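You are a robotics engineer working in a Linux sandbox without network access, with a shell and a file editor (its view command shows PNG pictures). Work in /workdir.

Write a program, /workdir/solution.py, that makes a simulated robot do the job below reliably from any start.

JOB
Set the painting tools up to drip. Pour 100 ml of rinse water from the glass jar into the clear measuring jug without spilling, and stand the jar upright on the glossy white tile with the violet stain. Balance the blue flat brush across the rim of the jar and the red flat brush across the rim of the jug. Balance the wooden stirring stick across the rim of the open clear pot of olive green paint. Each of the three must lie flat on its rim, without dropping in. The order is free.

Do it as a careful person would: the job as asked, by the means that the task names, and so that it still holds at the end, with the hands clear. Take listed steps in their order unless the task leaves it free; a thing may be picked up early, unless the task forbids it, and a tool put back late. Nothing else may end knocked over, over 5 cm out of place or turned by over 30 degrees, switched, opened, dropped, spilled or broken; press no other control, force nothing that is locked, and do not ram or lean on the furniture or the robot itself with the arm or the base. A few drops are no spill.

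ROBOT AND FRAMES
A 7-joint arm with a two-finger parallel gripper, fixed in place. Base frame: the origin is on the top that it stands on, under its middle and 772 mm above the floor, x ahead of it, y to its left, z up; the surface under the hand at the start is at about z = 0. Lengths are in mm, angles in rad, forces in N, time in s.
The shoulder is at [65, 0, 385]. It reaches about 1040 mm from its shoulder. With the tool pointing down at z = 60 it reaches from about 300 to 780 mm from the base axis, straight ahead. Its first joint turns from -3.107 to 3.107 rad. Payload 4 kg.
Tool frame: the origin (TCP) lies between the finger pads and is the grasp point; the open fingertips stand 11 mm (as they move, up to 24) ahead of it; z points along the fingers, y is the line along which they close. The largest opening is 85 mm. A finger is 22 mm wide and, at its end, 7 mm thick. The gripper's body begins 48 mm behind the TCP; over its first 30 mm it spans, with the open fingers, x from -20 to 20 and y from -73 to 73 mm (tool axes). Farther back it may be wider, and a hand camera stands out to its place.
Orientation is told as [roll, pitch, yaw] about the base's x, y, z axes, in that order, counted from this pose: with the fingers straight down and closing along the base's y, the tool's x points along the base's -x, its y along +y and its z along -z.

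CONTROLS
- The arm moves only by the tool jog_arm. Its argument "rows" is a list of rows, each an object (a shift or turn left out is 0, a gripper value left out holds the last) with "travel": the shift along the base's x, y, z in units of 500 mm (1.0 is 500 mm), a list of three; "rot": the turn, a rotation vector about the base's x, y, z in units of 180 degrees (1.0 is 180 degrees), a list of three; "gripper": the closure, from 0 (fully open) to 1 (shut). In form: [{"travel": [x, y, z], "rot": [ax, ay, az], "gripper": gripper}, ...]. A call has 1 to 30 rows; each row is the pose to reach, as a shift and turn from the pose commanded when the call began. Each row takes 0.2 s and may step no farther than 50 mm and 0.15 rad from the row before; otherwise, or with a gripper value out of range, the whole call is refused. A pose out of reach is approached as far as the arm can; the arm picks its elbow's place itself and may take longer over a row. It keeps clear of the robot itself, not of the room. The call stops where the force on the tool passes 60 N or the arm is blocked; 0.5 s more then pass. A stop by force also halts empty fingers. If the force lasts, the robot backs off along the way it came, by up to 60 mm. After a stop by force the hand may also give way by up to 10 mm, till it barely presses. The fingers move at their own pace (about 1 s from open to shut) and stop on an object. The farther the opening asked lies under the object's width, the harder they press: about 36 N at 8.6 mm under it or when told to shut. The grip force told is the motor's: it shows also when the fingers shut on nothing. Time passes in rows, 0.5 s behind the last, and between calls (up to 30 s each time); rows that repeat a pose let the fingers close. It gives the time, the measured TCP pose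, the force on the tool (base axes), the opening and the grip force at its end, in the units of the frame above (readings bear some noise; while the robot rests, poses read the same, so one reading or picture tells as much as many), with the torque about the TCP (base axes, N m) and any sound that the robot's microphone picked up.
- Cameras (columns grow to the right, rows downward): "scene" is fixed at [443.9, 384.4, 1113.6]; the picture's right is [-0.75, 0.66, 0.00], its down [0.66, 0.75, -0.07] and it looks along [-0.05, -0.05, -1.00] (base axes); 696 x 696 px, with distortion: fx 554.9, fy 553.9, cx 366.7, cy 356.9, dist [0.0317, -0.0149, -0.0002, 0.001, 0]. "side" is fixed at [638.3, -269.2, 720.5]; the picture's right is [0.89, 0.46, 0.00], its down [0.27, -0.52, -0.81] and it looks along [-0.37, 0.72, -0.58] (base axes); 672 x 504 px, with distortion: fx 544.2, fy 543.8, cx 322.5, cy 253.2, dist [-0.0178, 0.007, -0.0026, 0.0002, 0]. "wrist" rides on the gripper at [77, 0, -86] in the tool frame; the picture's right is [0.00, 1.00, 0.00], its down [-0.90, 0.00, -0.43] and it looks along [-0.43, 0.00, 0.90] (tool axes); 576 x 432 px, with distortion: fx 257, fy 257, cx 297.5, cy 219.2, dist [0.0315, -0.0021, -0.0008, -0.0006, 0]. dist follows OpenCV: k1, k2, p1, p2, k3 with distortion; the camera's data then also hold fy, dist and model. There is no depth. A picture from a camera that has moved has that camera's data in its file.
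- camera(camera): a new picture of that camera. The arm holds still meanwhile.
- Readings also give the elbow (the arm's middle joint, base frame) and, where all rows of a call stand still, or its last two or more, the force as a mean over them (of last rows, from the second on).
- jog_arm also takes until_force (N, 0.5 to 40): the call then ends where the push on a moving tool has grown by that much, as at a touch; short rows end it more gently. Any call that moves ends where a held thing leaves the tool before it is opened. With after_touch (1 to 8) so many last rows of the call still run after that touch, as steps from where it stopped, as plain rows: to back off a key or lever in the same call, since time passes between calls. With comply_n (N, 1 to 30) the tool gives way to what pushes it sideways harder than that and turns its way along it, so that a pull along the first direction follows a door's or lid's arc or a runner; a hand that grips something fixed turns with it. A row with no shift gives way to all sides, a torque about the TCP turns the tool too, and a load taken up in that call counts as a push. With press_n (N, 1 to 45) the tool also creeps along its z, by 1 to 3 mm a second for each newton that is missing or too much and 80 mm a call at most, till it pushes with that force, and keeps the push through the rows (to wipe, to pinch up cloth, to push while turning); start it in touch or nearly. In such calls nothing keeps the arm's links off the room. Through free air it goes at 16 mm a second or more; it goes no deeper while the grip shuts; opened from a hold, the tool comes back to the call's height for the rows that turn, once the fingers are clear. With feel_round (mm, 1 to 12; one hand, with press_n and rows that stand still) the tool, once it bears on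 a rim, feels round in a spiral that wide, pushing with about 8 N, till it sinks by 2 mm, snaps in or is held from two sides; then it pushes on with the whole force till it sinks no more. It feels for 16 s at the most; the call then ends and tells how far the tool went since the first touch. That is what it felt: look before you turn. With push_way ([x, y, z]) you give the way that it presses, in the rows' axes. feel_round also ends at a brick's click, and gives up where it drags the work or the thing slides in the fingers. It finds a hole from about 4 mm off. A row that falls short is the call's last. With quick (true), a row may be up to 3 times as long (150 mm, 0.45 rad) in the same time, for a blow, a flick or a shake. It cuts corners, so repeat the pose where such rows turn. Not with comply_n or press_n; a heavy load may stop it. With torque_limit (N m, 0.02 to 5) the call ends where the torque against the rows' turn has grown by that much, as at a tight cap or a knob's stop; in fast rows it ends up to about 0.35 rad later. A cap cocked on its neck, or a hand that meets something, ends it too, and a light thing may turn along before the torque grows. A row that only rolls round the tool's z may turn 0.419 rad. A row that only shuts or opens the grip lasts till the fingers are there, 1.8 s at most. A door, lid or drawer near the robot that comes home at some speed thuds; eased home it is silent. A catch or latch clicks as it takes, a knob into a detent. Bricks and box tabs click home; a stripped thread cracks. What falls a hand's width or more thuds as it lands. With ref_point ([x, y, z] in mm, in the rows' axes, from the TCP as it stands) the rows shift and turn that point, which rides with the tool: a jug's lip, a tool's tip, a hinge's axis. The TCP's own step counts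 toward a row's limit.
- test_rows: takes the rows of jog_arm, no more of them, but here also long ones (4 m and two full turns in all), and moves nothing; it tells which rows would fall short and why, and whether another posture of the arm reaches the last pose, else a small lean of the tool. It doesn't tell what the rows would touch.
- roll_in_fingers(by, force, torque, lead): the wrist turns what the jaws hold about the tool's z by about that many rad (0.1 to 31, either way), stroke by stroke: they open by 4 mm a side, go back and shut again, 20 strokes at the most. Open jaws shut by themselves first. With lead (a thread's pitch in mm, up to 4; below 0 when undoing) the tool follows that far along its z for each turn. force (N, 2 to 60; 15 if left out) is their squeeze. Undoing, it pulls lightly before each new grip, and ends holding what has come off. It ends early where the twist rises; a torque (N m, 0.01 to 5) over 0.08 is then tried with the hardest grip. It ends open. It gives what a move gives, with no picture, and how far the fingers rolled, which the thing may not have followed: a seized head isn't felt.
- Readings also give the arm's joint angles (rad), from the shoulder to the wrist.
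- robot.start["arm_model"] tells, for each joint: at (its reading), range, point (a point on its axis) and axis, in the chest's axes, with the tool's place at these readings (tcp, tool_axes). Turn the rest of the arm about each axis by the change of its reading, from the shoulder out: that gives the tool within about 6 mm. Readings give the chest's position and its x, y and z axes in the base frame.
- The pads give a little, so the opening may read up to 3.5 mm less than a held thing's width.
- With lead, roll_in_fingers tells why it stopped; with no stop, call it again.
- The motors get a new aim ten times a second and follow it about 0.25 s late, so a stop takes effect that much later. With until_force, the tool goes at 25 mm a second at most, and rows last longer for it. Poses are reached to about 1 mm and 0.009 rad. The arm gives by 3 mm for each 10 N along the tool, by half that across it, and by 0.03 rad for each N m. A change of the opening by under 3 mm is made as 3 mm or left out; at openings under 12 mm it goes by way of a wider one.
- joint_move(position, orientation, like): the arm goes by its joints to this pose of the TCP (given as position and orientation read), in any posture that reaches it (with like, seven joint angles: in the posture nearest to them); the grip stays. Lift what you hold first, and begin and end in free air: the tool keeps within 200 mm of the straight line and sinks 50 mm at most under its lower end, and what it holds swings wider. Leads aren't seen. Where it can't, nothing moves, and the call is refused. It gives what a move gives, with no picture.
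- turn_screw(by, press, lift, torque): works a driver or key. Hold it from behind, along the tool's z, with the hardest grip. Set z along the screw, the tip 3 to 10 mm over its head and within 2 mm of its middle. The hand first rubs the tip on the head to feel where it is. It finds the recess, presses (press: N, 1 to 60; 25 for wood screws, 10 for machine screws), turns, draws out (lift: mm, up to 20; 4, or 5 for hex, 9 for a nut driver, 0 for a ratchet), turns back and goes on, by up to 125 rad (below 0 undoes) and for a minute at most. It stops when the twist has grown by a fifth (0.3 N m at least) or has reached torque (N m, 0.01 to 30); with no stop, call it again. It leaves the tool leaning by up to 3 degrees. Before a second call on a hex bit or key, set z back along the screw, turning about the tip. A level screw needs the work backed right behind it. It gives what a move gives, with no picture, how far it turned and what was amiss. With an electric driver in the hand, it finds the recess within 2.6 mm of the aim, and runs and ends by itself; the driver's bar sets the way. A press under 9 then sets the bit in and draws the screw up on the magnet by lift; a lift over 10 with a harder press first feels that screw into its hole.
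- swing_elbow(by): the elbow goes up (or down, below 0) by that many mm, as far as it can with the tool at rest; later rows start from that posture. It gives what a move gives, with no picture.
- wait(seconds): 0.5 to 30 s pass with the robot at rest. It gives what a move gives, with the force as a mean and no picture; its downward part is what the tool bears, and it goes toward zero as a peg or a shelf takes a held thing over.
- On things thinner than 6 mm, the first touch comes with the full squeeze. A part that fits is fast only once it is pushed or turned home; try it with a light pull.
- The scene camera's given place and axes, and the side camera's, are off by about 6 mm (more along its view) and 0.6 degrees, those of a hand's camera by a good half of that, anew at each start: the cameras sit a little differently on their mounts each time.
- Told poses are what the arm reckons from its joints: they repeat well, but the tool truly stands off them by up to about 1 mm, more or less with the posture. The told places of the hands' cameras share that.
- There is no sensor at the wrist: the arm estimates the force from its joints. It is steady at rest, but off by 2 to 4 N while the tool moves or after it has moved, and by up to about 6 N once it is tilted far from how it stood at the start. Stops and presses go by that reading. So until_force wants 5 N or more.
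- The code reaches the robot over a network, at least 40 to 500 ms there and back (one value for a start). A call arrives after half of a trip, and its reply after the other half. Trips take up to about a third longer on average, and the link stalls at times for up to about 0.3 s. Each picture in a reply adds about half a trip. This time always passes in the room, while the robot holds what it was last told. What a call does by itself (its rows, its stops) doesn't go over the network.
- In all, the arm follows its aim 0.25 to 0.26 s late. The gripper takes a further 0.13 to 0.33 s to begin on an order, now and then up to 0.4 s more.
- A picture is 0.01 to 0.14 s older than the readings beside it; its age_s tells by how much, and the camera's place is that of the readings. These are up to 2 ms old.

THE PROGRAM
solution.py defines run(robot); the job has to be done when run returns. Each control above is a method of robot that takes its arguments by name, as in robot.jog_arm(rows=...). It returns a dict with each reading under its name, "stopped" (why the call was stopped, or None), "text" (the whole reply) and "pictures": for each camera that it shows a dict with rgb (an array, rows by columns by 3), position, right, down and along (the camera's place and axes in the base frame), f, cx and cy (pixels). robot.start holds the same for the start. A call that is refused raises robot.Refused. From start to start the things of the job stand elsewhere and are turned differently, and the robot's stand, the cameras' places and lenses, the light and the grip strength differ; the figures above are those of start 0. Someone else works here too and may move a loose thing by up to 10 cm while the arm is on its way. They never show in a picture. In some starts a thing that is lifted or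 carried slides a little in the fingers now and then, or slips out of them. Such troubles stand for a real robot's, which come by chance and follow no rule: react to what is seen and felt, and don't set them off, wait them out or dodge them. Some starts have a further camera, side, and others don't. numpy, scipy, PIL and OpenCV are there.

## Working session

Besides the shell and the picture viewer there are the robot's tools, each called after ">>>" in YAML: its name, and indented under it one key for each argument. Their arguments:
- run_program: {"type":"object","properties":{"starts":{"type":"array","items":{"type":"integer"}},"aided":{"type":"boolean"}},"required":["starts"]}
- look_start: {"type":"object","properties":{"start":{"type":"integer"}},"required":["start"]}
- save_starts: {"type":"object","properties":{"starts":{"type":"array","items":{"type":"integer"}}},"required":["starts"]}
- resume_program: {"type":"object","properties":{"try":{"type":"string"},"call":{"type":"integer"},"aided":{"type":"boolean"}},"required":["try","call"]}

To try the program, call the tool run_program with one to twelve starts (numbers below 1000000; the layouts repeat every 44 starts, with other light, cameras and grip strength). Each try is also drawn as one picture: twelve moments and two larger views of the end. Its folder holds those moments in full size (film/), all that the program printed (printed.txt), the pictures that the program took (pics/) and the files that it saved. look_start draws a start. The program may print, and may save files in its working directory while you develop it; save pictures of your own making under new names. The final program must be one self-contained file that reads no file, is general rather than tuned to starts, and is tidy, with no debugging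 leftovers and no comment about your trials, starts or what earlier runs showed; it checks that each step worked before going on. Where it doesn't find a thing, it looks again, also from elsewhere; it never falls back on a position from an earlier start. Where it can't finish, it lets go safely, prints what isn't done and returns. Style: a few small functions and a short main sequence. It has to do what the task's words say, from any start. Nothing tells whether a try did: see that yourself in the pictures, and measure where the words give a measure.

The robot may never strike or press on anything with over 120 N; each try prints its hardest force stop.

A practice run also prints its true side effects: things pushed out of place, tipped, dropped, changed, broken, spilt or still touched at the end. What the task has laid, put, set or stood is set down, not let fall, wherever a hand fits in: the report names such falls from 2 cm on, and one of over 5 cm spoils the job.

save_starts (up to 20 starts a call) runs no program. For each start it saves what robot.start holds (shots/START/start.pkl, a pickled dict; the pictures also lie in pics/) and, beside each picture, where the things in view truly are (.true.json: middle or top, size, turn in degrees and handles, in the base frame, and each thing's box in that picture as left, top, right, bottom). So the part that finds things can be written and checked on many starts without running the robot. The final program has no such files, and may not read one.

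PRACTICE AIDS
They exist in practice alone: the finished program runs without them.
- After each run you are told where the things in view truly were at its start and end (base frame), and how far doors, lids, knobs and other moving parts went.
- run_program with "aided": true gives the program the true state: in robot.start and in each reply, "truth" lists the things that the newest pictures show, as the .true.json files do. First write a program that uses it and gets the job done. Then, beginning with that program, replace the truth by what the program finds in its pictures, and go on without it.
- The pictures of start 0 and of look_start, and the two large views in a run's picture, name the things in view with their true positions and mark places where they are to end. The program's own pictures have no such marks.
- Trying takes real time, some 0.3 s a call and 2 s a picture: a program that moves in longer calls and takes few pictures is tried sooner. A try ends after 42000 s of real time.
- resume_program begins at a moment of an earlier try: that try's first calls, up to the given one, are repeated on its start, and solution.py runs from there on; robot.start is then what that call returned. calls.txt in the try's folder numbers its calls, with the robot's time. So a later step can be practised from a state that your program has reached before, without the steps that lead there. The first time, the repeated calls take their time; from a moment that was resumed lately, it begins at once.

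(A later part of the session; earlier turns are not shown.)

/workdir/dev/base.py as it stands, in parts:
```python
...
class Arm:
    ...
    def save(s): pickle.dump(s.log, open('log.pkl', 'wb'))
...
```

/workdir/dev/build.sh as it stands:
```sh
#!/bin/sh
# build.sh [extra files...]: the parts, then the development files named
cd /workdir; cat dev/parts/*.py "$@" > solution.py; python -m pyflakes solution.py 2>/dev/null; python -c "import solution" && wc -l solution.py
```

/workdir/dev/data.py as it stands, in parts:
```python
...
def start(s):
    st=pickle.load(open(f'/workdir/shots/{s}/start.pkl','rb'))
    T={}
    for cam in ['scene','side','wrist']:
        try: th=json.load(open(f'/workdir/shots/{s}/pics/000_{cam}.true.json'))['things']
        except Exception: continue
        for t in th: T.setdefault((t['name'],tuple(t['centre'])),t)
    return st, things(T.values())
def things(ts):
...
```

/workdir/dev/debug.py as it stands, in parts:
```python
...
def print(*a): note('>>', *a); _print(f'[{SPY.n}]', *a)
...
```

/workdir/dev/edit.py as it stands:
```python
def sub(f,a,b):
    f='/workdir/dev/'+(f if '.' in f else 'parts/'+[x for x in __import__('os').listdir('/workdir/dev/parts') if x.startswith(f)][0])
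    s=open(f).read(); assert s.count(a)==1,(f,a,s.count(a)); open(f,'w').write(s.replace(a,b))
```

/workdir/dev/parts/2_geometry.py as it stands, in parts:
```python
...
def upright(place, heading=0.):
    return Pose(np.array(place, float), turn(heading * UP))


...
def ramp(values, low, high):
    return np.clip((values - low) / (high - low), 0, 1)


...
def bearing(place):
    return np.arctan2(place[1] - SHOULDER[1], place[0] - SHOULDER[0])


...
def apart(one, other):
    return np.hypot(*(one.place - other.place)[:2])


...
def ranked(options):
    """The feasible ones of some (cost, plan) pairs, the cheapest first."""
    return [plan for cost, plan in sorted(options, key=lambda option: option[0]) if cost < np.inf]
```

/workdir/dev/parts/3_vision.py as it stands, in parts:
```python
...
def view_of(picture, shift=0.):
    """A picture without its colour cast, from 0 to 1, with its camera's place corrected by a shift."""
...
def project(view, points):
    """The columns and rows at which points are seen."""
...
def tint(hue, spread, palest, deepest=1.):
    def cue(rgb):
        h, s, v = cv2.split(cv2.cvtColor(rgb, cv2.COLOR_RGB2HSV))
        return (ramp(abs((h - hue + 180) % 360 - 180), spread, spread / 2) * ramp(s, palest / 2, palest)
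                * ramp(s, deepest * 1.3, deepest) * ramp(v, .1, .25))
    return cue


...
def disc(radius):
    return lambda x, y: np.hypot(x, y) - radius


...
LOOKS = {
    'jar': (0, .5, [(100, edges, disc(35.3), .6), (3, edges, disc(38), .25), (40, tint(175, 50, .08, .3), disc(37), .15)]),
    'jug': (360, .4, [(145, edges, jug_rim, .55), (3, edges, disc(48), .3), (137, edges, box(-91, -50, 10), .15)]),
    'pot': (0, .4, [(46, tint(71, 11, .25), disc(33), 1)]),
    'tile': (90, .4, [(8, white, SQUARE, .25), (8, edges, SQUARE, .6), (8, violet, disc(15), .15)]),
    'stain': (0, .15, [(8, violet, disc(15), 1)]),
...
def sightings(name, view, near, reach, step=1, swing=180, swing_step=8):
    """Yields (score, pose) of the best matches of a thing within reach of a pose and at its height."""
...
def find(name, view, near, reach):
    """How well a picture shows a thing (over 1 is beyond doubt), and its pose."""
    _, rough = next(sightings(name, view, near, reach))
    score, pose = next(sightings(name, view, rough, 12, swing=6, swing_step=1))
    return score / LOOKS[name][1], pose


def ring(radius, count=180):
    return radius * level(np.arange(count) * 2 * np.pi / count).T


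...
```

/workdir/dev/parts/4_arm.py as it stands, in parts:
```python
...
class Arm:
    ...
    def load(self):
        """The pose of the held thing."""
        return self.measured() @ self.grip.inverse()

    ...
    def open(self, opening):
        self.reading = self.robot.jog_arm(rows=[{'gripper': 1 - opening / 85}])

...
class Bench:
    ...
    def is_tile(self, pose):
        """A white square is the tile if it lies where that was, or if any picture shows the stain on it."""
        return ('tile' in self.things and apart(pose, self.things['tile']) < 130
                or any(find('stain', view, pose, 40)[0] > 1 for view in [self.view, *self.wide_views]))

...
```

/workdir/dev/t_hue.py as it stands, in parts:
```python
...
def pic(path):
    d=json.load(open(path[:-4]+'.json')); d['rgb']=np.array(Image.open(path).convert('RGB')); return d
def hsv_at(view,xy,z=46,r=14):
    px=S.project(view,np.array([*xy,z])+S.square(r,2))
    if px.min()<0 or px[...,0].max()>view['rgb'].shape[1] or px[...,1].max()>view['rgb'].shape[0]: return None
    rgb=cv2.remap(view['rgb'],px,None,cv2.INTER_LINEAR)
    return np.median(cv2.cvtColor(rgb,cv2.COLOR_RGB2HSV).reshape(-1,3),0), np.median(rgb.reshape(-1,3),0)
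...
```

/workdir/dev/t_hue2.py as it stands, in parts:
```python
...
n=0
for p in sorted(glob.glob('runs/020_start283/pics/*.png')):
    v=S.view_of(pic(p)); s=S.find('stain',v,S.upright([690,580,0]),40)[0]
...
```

View /tmp/m.png

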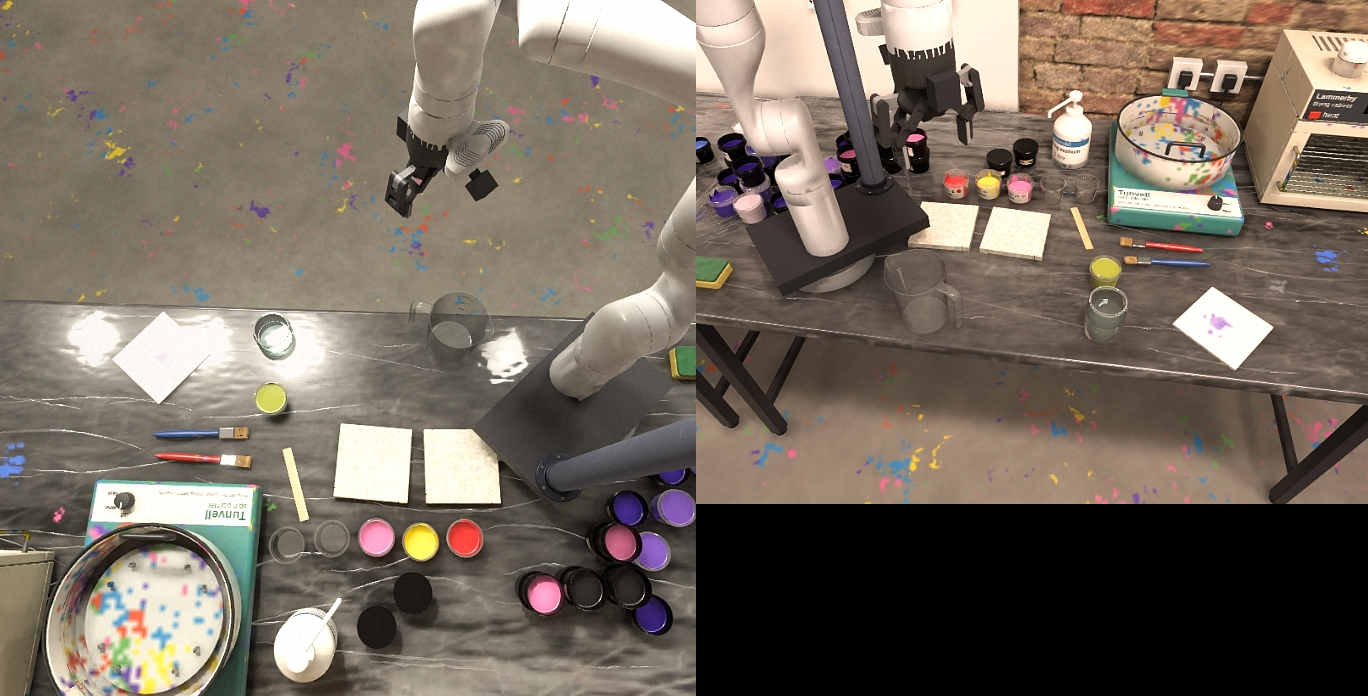

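```bash
cd /workdir; cat > dev/t_hue3.py <<'EOF'
import sys; sys.path.insert(0,'/workdir/dev')
from t_hue import *
from data import things
np.set_printoptions(precision=2,suppress=True,linewidth=200)
def truth(layout):
    out={}; ys=[]
    for s in (layout,layout+44):
        for cam in ('scene','side','wrist'):
            try: th=json.load(open(f'/workdir/shots/{s}/pics/000_{cam}.true.json'))['things']
            except Exception: continue
            for t in th:
                if t['name']=='pot of yellow paint' and t['centre'][2]<40: ys.append(tuple(t['centre'][:2]))
    return start(layout)[1], set(ys)
if __name__=='__main__':
    D=[]
    for l in range(44):
        T,ys=truth(l); D.append(min([np.hypot(*(T['pot'][0]-y)) for y in ys] or [999]))
    print('olive-yellow distance',np.sort(D).round())
    for d in sorted(glob.glob('runs/0[12]*_start*')):
        if int(d[5:8])<16: continue
        s=int(d.split('start')[1]); T,ys=truth(s%44); ol=[]; ye=[]; clip=0
        for p in sorted(glob.glob(d+'/pics/*_wrist.png'))[:14]:
            v=S.view_of(pic(p)); r=hsv_at(v,T['pot'][0])
            if r is not None and r[0][1]>.1 and 40<r[0][0]<90: ol.append(r[0][0]); clip+=r[1][:2].min()>.99
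        print(s,f'{clip}/{len(ol)}',end='; ',flush=True)
EOF
python dev/t_hue3.py; python - <<'EOF'
from PIL import Image
import numpy as np
a=Image.open('/workdir/runs/020_start283/pics/258_wrist.png'); b=Image.open('/workdir/runs/020_start283/pics/358_wrist.png')
W=Image.new('RGB',(1152,432)); W.paste(a,(0,0)); W.paste(b,(576,0)); W.save('/tmp/m.png')
s=np.array(Image.open('/workdir/runs/020_start283/pics/002_scene.png')); print(); print(s[357,150:172:2,:3].tolist())
EOF
```

```text
olive-yellow distance [291. 353. 354. 369. 378. 378. 392. 405. 427. 431. 443. 487. 527. 594. 999. 999. 999. 999. 999. 999. 999. 999. 999. 999. 999. 999. 999. 999. 999. 999. 999. 999. 999. 999. 999. 999. 999. 999. 999.
 999. 999. 999. 999. 999.]
110 0/9; 112 2/10; 114 0/12; 119 1/12; 121 1/14; 123 1/4; 124 4/11; 89 0/10; 91 0/9; 94 3/8; 95 0/12; 96 0/4; 133 0/8; 139 1/13; 140 0/6; 145 0/11; 152 0/9; 154 3/8; 159 0/12; 161 1/9; 163 2/13; 167 0/5; 168 0/10; 169 0/12; 177 0/8; 178 1/11; 183 0/10; 188 0/13; 193 0/11; 196 1/9; 198 1/9; 200 0/9; 210 0/12; 211 0/3; 215 0/12; 218 0/9; 193 0/13; 215 0/12; 220 0/10; 224 0/13; 225 2/12; 229 2/13; 230 0/12; 231 2/13; 234 0/11; 235 0/14; 236 0/12; 263 0/12; 282 0/10; 283 9/9; 284 0/10; 285 0/10; 287 0/12; 289 0/13; 292 1/12; 294 0/12; 296 0/11; 302 0/13; 304 0/11; 305 0/10; 
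[[253, 251, 246], [255, 252, 247], [249, 245, 242], [244, 232, 239], [244, 229, 240], [251, 234, 246], [248, 231, 246], [249, 236, 246], [252, 243, 247], [251, 248, 246], [251, 246, 246]]
```

View /tmp/m.png

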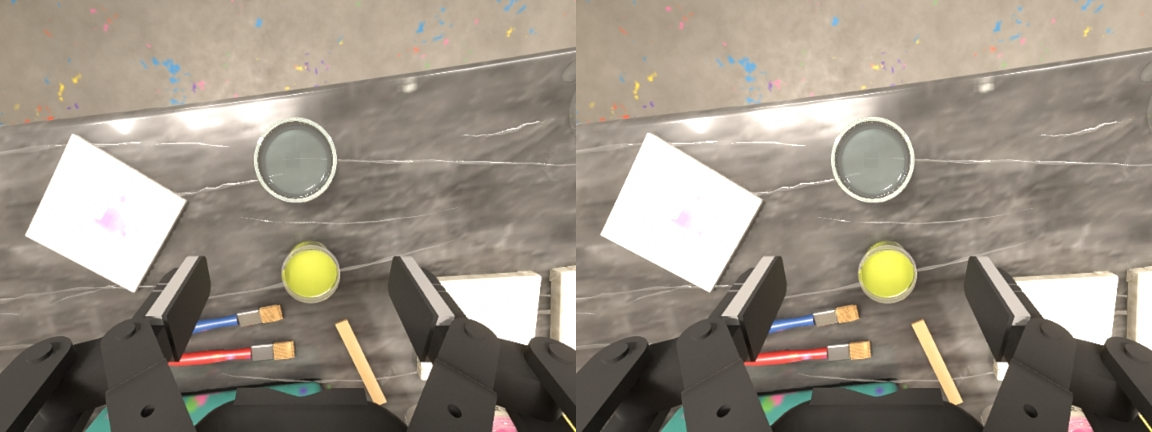

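```bash
cd /workdir; cat > dev/t_cast.py <<'EOF'
import sys; sys.path.insert(0,'/workdir/dev')
from t_hue import *
np.set_printoptions(precision=3,suppress=True,linewidth=200)
C=[];n=0
for s in range(60):
    st,T=start(s); n+='side' in st['pictures']
    for cam,p in st['pictures'].items():
        rgb=p['rgb'].astype(np.float32)+1; c=rgb/rgb.mean(2,keepdims=True); c=np.median(c[abs(c-1).max(2)<.2],0); C.append(min(c[0],c[2])/c[1])
print(n,'with side'); print(np.sort(C)[-20:], np.median(C))
for s in range(60):
    st,T=start(s); o=[]
    for cam in ('scene','side'):
        if cam in st['pictures']: o.append('%.1f'%S.find('stain',S.view_of(st['pictures'][cam]),S.upright([*T['tile'][0],0]),40)[0])
    print(s,'/'.join(o),end='; ')
EOF
python dev/t_cast.py
```

```text
60 with side
[0.983 0.984 0.986 0.986 0.986 0.987 0.988 0.989 0.99  0.99  0.992 0.992 0.993 0.993 0.995 0.996 0.996 0.998 1.005 1.008] 0.944497
0 5.2/4.8; 1 0.0/2.3; 2 5.0/4.1; 3 5.3/4.2; 4 4.7/2.5; 5 4.7/4.0; 6 3.6/2.5; 7 4.5/3.9; 8 4.6/2.5; 9 4.3/4.9; 10 4.4/5.2; 11 5.1/5.3; 12 4.6/5.4; 13 4.4/4.0; 14 4.1/4.2; 15 1.8/4.3; 16 2.2/2.7; 17 4.6/4.1; 18 5.4/5.0; 19 3.8/4.1; 20 5.1/2.6; 21 4.7/3.9; 22 5.0/4.3; 23 3.9/5.2; 24 2.0/4.5; 25 4.9/4.6; 26 3.3/3.2; 27 4.4/4.9; 28 5.5/3.9; 29 3.6/5.1; 30 2.3/4.0; 31 4.9/3.5; 32 2.4/4.1; 33 0.0/4.3; 34 5.3/3.2; 35 5.3/4.7; 36 4.7/5.1; 37 4.5/3.5; 38 3.9/5.4; 39 3.9/3.4; 40 4.2/3.3; 41 4.9/4.9; 42 4.9/5.1; 43 1.3/3.8; 44 5.0/0.0; 45 5.2/4.5; 46 4.2/4.8; 47 4.3/5.3; 48 3.2/3.5; 49 4.8/3.0; 50 4.9/4.5; 51 5.4/4.8; 52 3.2/5.0; 53 5.3/3.8; 54 3.9/3.5; 55 0.2/4.0; 56 4.4/5.5; 57 2.0/3.4; 58 1.8/4.2; 59 3.6/3.1; 
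```

```bash
cd /workdir; cp -r dev/parts /tmp/parts_bak_6; cat dev/edit.py; cat > dev/t_pot.py <<'EOF'
import sys; sys.path.insert(0,'/workdir/dev')
from t_hue3 import *
OL=S.tint(71,11,.25)
def mk(w,pale):
    b=S.tint(60,8,pale)
    return lambda rgb: np.maximum(OL(rgb), w*b(rgb)*S.ramp(rgb[...,1],.9,.98))
S.LOOKS['old']=(0,.4,[(46,OL,S.disc(33),1)])
V={'a':mk(.7,.15),'b':mk(.85,.15),'c':mk(1,.15)}
for k,c in V.items(): S.LOOKS[k]=(0,.4,[(46,c,S.disc(33),1)])
R=[]
for d in sorted(glob.glob('runs/0[12]*_start*')):
    if int(d[5:8])<16: continue
    s=int(d.split('start')[1]); T,ys=truth(s%44); P=S.upright([*T['pot'][0],0])
    for p in sorted(glob.glob(d+'/pics/*_wrist.png'))[:16]:
        v=S.view_of(pic(p)); r=hsv_at(v,T['pot'][0],r=30)
        if r is None or not(r[0][1]>.1 and 50<r[0][0]<90): continue
        ray=P.place+46*S.UP-v['camera'].place; steep=-ray[2]/np.linalg.norm(ray)
        row=[s,int(os.path.basename(p)[:3]),steep,v['camera'].place[2],r[1][:2].min()>.99]
        for k in ['old',*V]:
            sc,g=S.find(k,v,P,40); row+=[sc,S.apart(g,P)]
        R.append(row)
R=np.array(R,float); np.save('/tmp/pot.npy',R)
for name,m in (('clipped',R[:,4]>0),('not',R[:,4]==0)):
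    for nm,mm in (('all',m),('steep',m&(R[:,2]>.88))):
        print(name,nm,mm.sum())
        for i,k in enumerate(['old',*V]): print('  ',k,'score',np.percentile(R[mm,5+2*i],[0,5,25,50]),'err',np.percentile(R[mm,6+2*i],[50,90,100]))
EOF
python dev/t_pot.py
```

```text
def sub(f,a,b):
    f='/workdir/dev/'+(f if '.' in f else 'parts/'+[x for x in __import__('os').listdir('/workdir/dev/parts') if x.startswith(f)][0])
    s=open(f).read(); assert s.count(a)==1,(f,a,s.count(a)); open(f,'w').write(s.replace(a,b))
clipped all 24
   old score [0.13 0.19 0.4  0.55] err [21.36 28.58 31.83]
   a score [1.05 1.12 1.33 1.41] err [ 3.61  7.93 26.17]
   b score [1.3  1.41 1.61 1.69] err [3.61 5.7  8.06]
   c score [1.55 1.71 1.9  1.99] err [3.61 5.7  8.06]
clipped steep 14
   old score [0.13 0.16 0.32 0.43] err [ 5.24 25.91 28.64]
   a score [1.05 1.24 1.42 1.62] err [3.16 6.95 8.06]
   b score [1.3  1.53 1.73 1.91] err [3.16 6.95 8.06]
   c score [1.55 1.82 2.03 2.19] err [3.16 6.95 8.06]
not all 619
   old score [0.   1.24 1.86 2.03] err [ 4.    7.62 44.72]
   a score [0.   1.42 1.88 2.03] err [ 4.    7.22 44.72]
   b score [0.   1.45 1.89 2.03] err [ 4.    7.22 44.72]
   c score [0.   1.45 1.9  2.04] err [ 4.    7.22 44.72]
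not steep 295
   old score [0.   1.37 2.05 2.23] err [ 3.61  6.32 44.72]
   a score [0.   1.61 2.06 2.24] err [ 3.61  6.32 44.72]
   b score [0.   1.62 2.06 2.24] err [ 3.61  6.32 44.72]
   c score [0.   1.62 2.08 2.25] err [ 3.61  6.32 44.72]
```

```bash
cd /workdir; python - <<'EOF'
import numpy as np
R=np.load('/tmp/pot.npy'); d=R[:,9]-R[:,5]; print('worst score change',np.sort(d)[:5].round(2),'worst error change',np.sort(R[:,10]-R[:,6])[-5:].round(1))
import sys; sys.path.insert(0,'dev')
from edit import sub
sub('3','''def white(rgb):''','''OLIVE = tint(71, 11, .25)


def paint(rgb):
    """Olive, or the pure yellow that overexposure makes of it."""
    return np.maximum(OLIVE(rgb), .85 * tint(60, 8, .15)(rgb) * ramp(rgb[..., 1], .9, .98))


def white(rgb):''')
sub('3',"""    'pot': (0, .4, [(46, tint(71, 11, .25), disc(33), 1)]),
""","""    'pot': (0, .4, [(46, paint, disc(33), 1)]),
    'olive': (0, .2, [(46, OLIVE, disc(33), 1)]),
""")
sub('3',"""TEMPLATE_HALF = 110
""","""MARKS = {'tile': 'stain', 'pot': 'olive'}  # what tells a thing from others of its shape
TEMPLATE_HALF = 110
""")
sub('4','''    def is_tile(self, pose):
        """A white square is the tile if it lies where that was, or if any picture shows the stain on it."""
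        return ('tile' in self.things and apart(pose, self.things['tile']) < 130
                or any(find('stain', view, pose, 40)[0] > 1 for view in [self.view, *self.wide_views]))
''','''    def is_genuine(self, name, pose):
        """A match is not just a look-alike if it lies where the thing was, or if any picture shows its mark."""
        return (name not in MARKS or name in self.things and apart(pose, self.things[name]) < 130
                or any(find(MARKS[name], view, pose, 40)[0] > 1 for view in [self.view, *self.wide_views]))
''')
sub('4',"if score < needed or name == 'tile' and not self.is_tile(pose):","if score < needed or not self.is_genuine(name, pose):")
sub('4',"""        places = ranked((-score - (name == 'tile' and self.is_tile(pose)), pose)
""","""        places = ranked((-score - self.is_genuine(name, pose), pose)
""")
EOF
dev/build.sh
cat > dev/t_olive.py <<'EOF'
import sys; sys.path.insert(0,'/workdir/dev')
from t_hue3 import *
from itertools import islice
# the mark at the yellow pot, in start pictures and in the runs' wrist pictures
Y=[]
def test(v,ys,tag):
    for y in ys:
        P=S.upright([*y,0]); r=hsv_at(v,y)
        if r is not None: Y.append((S.find('olive',v,P,40)[0],S.find('pot',v,P,40)[0],tag))
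for s in range(60):
    st,T=start(s); _,ys=truth(s%44)
    for c,p in st['pictures'].items(): test(S.view_of(p),ys,f'{s}{c}')
for d in sorted(glob.glob('runs/0[12]*_start*')):
    if int(d[5:8])<16: continue
    s=int(d.split('start')[1]); T,ys=truth(s%44)
    if ys:
        for p in sorted(glob.glob(d+'/pics/*.png'))[:24]: test(S.view_of(pic(p)),ys,f'{s}:{os.path.basename(p)}')
print(len(Y),'pot-like',sum(y[1]>1 for y in Y)); print([(round(float(a),2),round(float(b),2),t) for a,b,t in sorted(Y)[-8:]])
EOF
python dev/t_olive.py
```

```text
worst score change [-0.08 -0.07 -0.05 -0.04 -0.02] worst error change [0.  0.  0.  0.2 0.9]
1011 solution.py
157 pot-like 24
[(0.15, 1.14, '94:077_wrist.png'), (0.19, 0.12, '121:086_wrist.png'), (0.2, 1.17, '225:057_wrist.png'), (0.22, 1.08, '305:000_wrist.png'), (0.25, 1.28, '94:006_wrist.png'), (0.41, 1.31, '47wrist'), (2.43, 1.22, '121:006_wrist.png'), (2.57, 1.28, '235:008_wrist.png')]
```

```bash
cd /workdir; cat > dev/t_side.py <<'EOF'
import sys; sys.path.insert(0,'/workdir/dev')
from t_hue3 import *
from itertools import islice
for s in eval(sys.argv[1]):
    st,T=start(s); V={c:S.view_of(st['pictures'][c]) for c in ('scene','side')}
    cam=V['scene']['camera']; m=cam.place-cam.axes[:,2]*cam.place[2]/cam.axes[2,2]; M=S.upright(m,S.bearing(m)); o=[]
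    for n in ('jar','pot','tile','stick'):
        P=S.upright([*T[n][0],0]); t=[]
        for c,v in V.items():
            ms=list(islice(S.sightings(n,v,M,650,2),4))
            good=max([a for a,p in ms if S.apart(p,P)<35] or [0]); bad=max([a for a,p in ms if S.apart(p,P)>=35] or [0]); t.append(f'{good:.2f}/{bad:.2f}')
        o.append(n+' '+' '.join(t))
    print(s,' | '.join(o),flush=True)
EOF
timeout 550 python dev/t_side.py "range(0,44,3)"
```

```text
0 jar 0.90/0.58 0.67/0.48 | pot 0.92/0.45 0.65/0.34 | tile 0.68/0.75 0.66/0.61 | stick 0.77/0.35 0.64/0.38
3 jar 0.86/0.50 0.71/0.48 | pot 0.93/0.45 0.73/0.04 | tile 0.71/0.84 0.77/0.87 | stick 0.76/0.38 0.72/0.35
6 jar 0.82/0.48 0.73/0.48 | pot 0.94/0.02 0.72/0.02 | tile 0.87/0.73 0.87/0.70 | stick 0.65/0.59 0.61/0.42
9 jar 0.93/0.59 0.65/0.41 | pot 0.91/0.10 0.79/0.02 | tile 0.87/0.74 0.83/0.78 | stick 0.76/0.36 0.80/0.32
12 jar 0.81/0.61 0.59/0.36 | pot 0.89/0.28 0.68/0.05 | tile 0.88/0.84 0.82/0.56 | stick 0.71/0.39 0.62/0.35
15 jar 0.81/0.55 0.81/0.50 | pot 0.95/0.49 0.70/0.06 | tile 0.75/0.67 0.90/0.61 | stick 0.65/0.37 0.63/0.35
18 jar 0.66/0.63 0.73/0.48 | pot 0.89/0.02 0.70/0.34 | tile 0.64/0.85 0.73/0.80 | stick 0.72/0.35 0.68/0.36
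21 jar 0.78/0.58 0.73/0.54 | pot 0.90/0.07 0.69/0.25 | tile 0.60/0.73 0.72/0.63 | stick 0.75/0.40 0.66/0.36
24 jar 0.80/0.49 0.73/0.54 | pot 0.94/0.04 0.69/0.06 | tile 0.63/0.70 0.89/0.72 | stick 0.75/0.40 0.66/0.34
27 jar 0.81/0.65 0.63/0.55 | pot 0.83/0.02 0.70/0.03 | tile 0.79/0.72 0.75/0.75 | stick 0.76/0.36 0.64/0.40
30 jar 0.82/0.56 0.60/0.58 | pot 0.92/0.03 0.75/0.01 | tile 0.91/0.68 0.80/0.74 | stick 0.66/0.37 0.59/0.35
33 jar 0.61/0.62 0.66/0.52 | pot 0.63/0.02 0.75/0.03 | tile 0.70/0.51 0.88/0.66 | stick 0.74/0.38 0.64/0.36
36 jar 0.75/0.50 0.77/0.40 | pot 0.93/0.11 0.67/0.07 | tile 0.65/0.73 0.80/0.68 | stick 0.78/0.36 0.66/0.35
39 jar 0.65/0.55 0.78/0.50 | pot 0.92/0.02 0.68/0.07 | tile 0.66/0.56 0.71/0.78 | stick 0.79/0.35 0.70/0.36
42 jar 0.76/0.63 0.66/0.45 | pot 0.95/0.13 0.78/0.02 | tile 0.79/0.87 0.83/0.83 | stick 0.64/0.37 0.63/0.36
```

```bash
cd /workdir; cat > /tmp/t.py <<'EOF'
import sys; sys.path.insert(0,'/workdir/dev')
from t_hue3 import *
W=Image.new('RGB',(1152,432))
for i,(s,f) in enumerate(((121,'006'),(235,'008'))):
    p=glob.glob(f'runs/0*_start{s}/pics/{f}_wrist.png')[-1]; raw=pic(p); v=S.view_of(raw); T,ys=truth(s%44)
    im=raw['rgb'].copy()
    for y in ys:
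        sc,g=S.find('olive',v,S.upright([*y,0]),40); print(s,y,sc,g.place,hsv_at(v,g.place[:2]))
        cv2.polylines(im,[np.int32(S.project(v,g.place+46*S.UP+S.ring(33)))],True,(255,0,255),1)
    W.paste(Image.fromarray(im),(576*i,0))
W.save('/tmp/m.png')
EOF
python /tmp/t.py
```

```text
121 (-35.0, 438.0) 2.4315732 [-42. 436.   0.] (array([69.67,  0.24,  0.96], dtype=float32), array([0.92, 0.96, 0.72], dtype=float32))
235 (0.0, 474.0) 2.5698793 [ 13. 456.   0.] (array([70.28,  0.32,  0.89], dtype=float32), array([0.85, 0.89, 0.61], dtype=float32))
```

View /tmp/m.png

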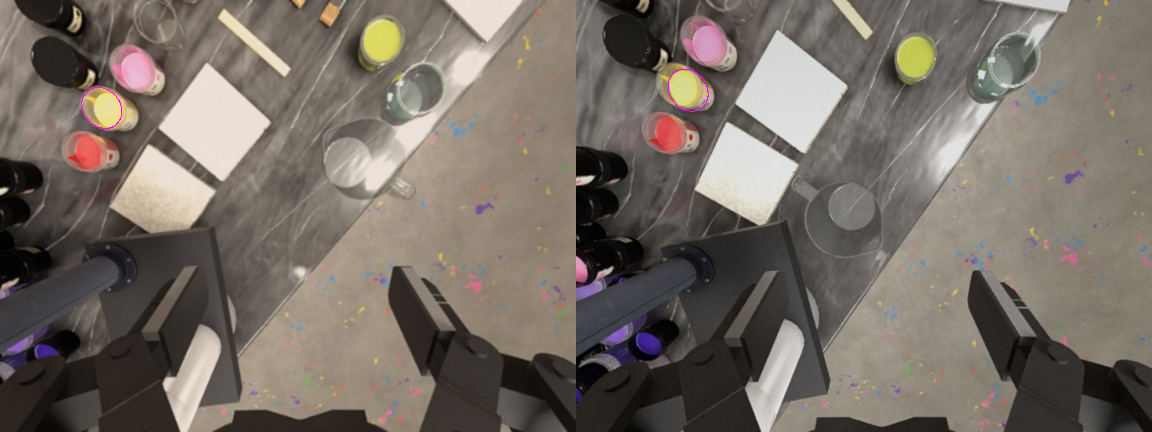

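```bash
cd /workdir; python - <<'EOF'
import sys; sys.path.insert(0,'dev')
from edit import sub
sub('3','''OLIVE = tint(71, 11, .25)


def paint(rgb):
    """Olive, or the pure yellow that overexposure makes of it."""
    return np.maximum(OLIVE(rgb), .85 * tint(60, 8, .15)(rgb) * ramp(rgb[..., 1], .9, .98))
''','''def paint(rgb):
    """Olive, or the pure yellow that overexposure makes of it."""
    return np.maximum(tint(71, 11, .25)(rgb), .85 * tint(60, 8, .15)(rgb) * ramp(rgb[..., 1], .9, .98))
''')
sub('3',"'olive': (0, .2, [(46, OLIVE, disc(33), 1)]),","'olive': (0, .25, [(46, tint(71, 11, .5), disc(33), 1)]),")
sub('4','''        """Takes wide pictures of the bench, by the scene camera and from two high poses that differ each time."""
        views = [view_of(self.arm.robot.camera(camera='scene')['pictures']['scene'])]
''','''        """Takes wide pictures of the bench, by the fixed cameras and from two high poses that differ each time."""
        robot = self.arm.robot
        fixed = [name for name in ('scene', 'side') if name in robot.start['pictures']]
        views = [view_of(robot.camera(camera=name)['pictures'][name]) for name in fixed]
''')
EOF
dev/build.sh; python dev/t_olive.py
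cat > /tmp/t.py <<'EOF'
import sys; sys.path.insert(0,'/workdir/dev')
from t_hue3 import *
A=[]
for s in range(60):
    st,T=start(s); A.append((float(S.find('olive',S.view_of(st['pictures']['scene']),S.upright([*T['pot'][0],0]),40)[0]),s))
print('scene only',[(round(a,2),s) for a,s in sorted(A)[:6]])
B=[]
for d in sorted(glob.glob('runs/0[12]*_start*')):
    if int(d[5:8])<16: continue
    s=int(d.split('start')[1]); T,ys=truth(s%44); P=S.upright([*T['pot'][0],0])
    ps=[d+'/pics/002_scene.png']+sorted(glob.glob(d+'/pics/*_wrist.png'))[1:3]
    B.append((max(float(S.find('olive',S.view_of(pic(p)),P,40)[0]) for p in ps),s))
print('scene+2 wrist',[(round(a,2),s) for a,s in sorted(B)[:6]])
EOF
python /tmp/t.py
```

```text
1010 solution.py
157 pot-like 24
[(0.1, 1.17, '225:057_wrist.png'), (0.1, 1.45, '91:000_scene.png'), (0.11, 1.34, '225:000_wrist.png'), (0.11, 0.34, '234:020_wrist.png'), (0.17, 1.08, '305:000_wrist.png'), (0.25, 1.31, '47wrist'), (0.27, 1.22, '121:006_wrist.png'), (0.65, 1.28, '235:008_wrist.png')]
scene only [(0.0, 40), (0.33, 34), (0.8, 33), (2.86, 18), (2.98, 7), (3.0, 1)]
scene+2 wrist [(2.39, 283), (2.84, 94), (3.12, 167), (3.21, 89), (3.22, 123), (3.23, 112)]
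```

```bash
cd /workdir; cat > dev/t_side2.py <<'EOF'
import sys; sys.path.insert(0,'/workdir/dev')
from t_hue3 import *
from itertools import islice
for s in eval(sys.argv[1]):
    st,T=start(s); V={c:S.view_of(st['pictures'][c]) for c in ('scene','side')}
    cam=V['scene']['camera']; m=cam.place-cam.axes[:,2]*cam.place[2]/cam.axes[2,2]; M=S.upright(m,S.bearing(m))
    P=S.upright([*T['tile'][0],0])
    for c,v in V.items():
        for a,p in islice(S.sightings('tile',v,M,650,2),4):
            if S.apart(p,P)<130: continue
            st_={k:round(float(S.find('stain',w,p,40)[0]),1) for k,w in V.items()}
            if max(st_.values())>.7: print(s,c,round(float(a),2),p.place.round(),st_,{k:round(float(S.find('tile',w,p,15)[0]),1) for k,w in V.items()},flush=True)
EOF
(timeout 570 python dev/t_side2.py "range(0,22)" > /tmp/a.txt &  timeout 570 python dev/t_side2.py "range(22,44)" > /tmp/b.txt; wait); cat /tmp/a.txt /tmp/b.txt | head -50
```

```text
0 side 0.39 [259. 743.   0.] {'scene': 0.2, 'side': 1.5} {'scene': 0.5, 'side': 0.9}
0 side 0.38 [229. 965.   0.] {'scene': 2.6, 'side': 0.0} {'scene': 0.4, 'side': 0.8}
5 side 0.36 [211. 910.   0.] {'scene': 1.9, 'side': 0.0} {'scene': 0.6, 'side': 0.8}
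6 scene 0.37 [348. 813.   0.] {'scene': 1.4, 'side': 0.1} {'scene': 0.9, 'side': 0.9}
6 side 0.39 [346. 785.   0.] {'scene': 1.4, 'side': 0.1} {'scene': 0.8, 'side': 0.9}
10 scene 0.36 [202. 822.   0.] {'scene': 4.1, 'side': 0.0} {'scene': 0.8, 'side': 0.6}
10 side 0.4 [254. 698.   0.] {'scene': 0.0, 'side': 1.3} {'scene': 0.7, 'side': 0.9}
12 side 0.32 [287. 881.   0.] {'scene': 0.9, 'side': 4.3} {'scene': 0.3, 'side': 0.8}
13 scene 0.35 [399. 875.  -0.] {'scene': 1.8, 'side': 2.8} {'scene': 0.8, 'side': 0.3}
15 side 0.47 [278. 748.   0.] {'scene': 0.0, 'side': 1.0} {'scene': 0.7, 'side': 1.1}
21 side 0.34 [335. 721.   0.] {'scene': 0.0, 'side': 0.9} {'scene': 0.6, 'side': 0.9}
22 side 0.44 [328. 716.   0.] {'scene': 0.0, 'side': 1.5} {'scene': 0.7, 'side': 1.1}
26 scene 0.35 [ 841. -432.    0.] {'scene': 0.2, 'side': 1.4} {'scene': 0.9, 'side': 0.7}
26 side 0.4 [707. -20.   0.] {'scene': 0.0, 'side': 2.4} {'scene': 0.5, 'side': 0.9}
29 scene 0.37 [410. 794.   0.] {'scene': 2.4, 'side': 0.2} {'scene': 0.9, 'side': 0.8}
30 scene 0.32 [342. 850.   0.] {'scene': 0.0, 'side': 2.6} {'scene': 0.7, 'side': 0.4}
30 side 0.32 [296. 882.   0.] {'scene': 0.0, 'side': 4.5} {'scene': 0.3, 'side': 0.7}
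31 side 0.38 [312. 751.   0.] {'scene': 0.0, 'side': 1.0} {'scene': 0.6, 'side': 1.0}
33 side 0.45 [261. 717.   0.] {'scene': 0.0, 'side': 0.9} {'scene': 0.7, 'side': 1.0}
34 side 0.38 [334. 738.   0.] {'scene': 0.0, 'side': 1.3} {'scene': 0.6, 'side': 1.0}
35 scene 0.33 [-255. -433.    0.] {'scene': 4.2, 'side': 0.0} {'scene': 0.8, 'side': 0.4}
35 side 0.29 [-229. -299.    0.] {'scene': 1.0, 'side': 4.9} {'scene': 0.4, 'side': 0.7}
37 scene 0.36 [446. 858.   0.] {'scene': 1.4, 'side': 0.0} {'scene': 0.7, 'side': 0.1}
39 side 0.4 [296. 752.   0.] {'scene': 0.0, 'side': 0.8} {'scene': 0.6, 'side': 1.0}
42 scene 0.36 [251. 866.   0.] {'scene': 4.0, 'side': 0.0} {'scene': 0.9, 'side': 0.0}
```

```bash
cd /workdir; dev/build.sh; awk 'length>125' solution.py | wc -l; diff /tmp/final_1.py solution.py; cp solution.py /tmp/final_2.py; rm -rf /tmp/parts_bak_7; cp -r dev/parts /tmp/parts_bak_7
```

```text
1010 solution.py
0
270a271,275
> def paint(rgb):
>     """Olive, or the pure yellow that overexposure makes of it."""
>     return np.maximum(tint(71, 11, .25)(rgb), .85 * tint(60, 8, .15)(rgb) * ramp(rgb[..., 1], .9, .98))
> 
> 
310c315,316
<     'pot': (0, .4, [(46, tint(71, 11, .25), disc(33), 1)]),
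---
>     'pot': (0, .4, [(46, paint, disc(33), 1)]),
>     'olive': (0, .25, [(46, tint(71, 11, .5), disc(33), 1)]),
316a323
> MARKS = {'tile': 'stain', 'pot': 'olive'}  # what tells a thing from others of its shape
567,570c574,577
<     def is_tile(self, pose):
<         """A white square is the tile if it lies where that was, or if any picture shows the stain on it."""
<         return ('tile' in self.things and apart(pose, self.things['tile']) < 130
<                 or any(find('stain', view, pose, 40)[0] > 1 for view in [self.view, *self.wide_views]))
---
>     def is_genuine(self, name, pose):
>         """A match is not just a look-alike if it lies where the thing was, or if any picture shows its mark."""
>         return (name not in MARKS or name in self.things and apart(pose, self.things[name]) < 130
>                 or any(find(MARKS[name], view, pose, 40)[0] > 1 for view in [self.view, *self.wide_views]))
577c584
<         if score < needed or name == 'tile' and not self.is_tile(pose):
---
>         if score < needed or not self.is_genuine(name, pose):
615,616c622,625
<         """Takes wide pictures of the bench, by the scene camera and from two high poses that differ each time."""
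<         views = [view_of(self.arm.robot.camera(camera='scene')['pictures']['scene'])]
---
>         """Takes wide pictures of the bench, by the fixed cameras and from two high poses that differ each time."""
>         robot = self.arm.robot
>         fixed = [name for name in ('scene', 'side') if name in robot.start['pictures']]
>         views = [view_of(robot.camera(camera=name)['pictures'][name]) for name in fixed]
635c644
<         places = ranked((-score - (name == 'tile' and self.is_tile(pose)), pose)
---
>         places = ranked((-score - self.is_genuine(name, pose), pose)
```

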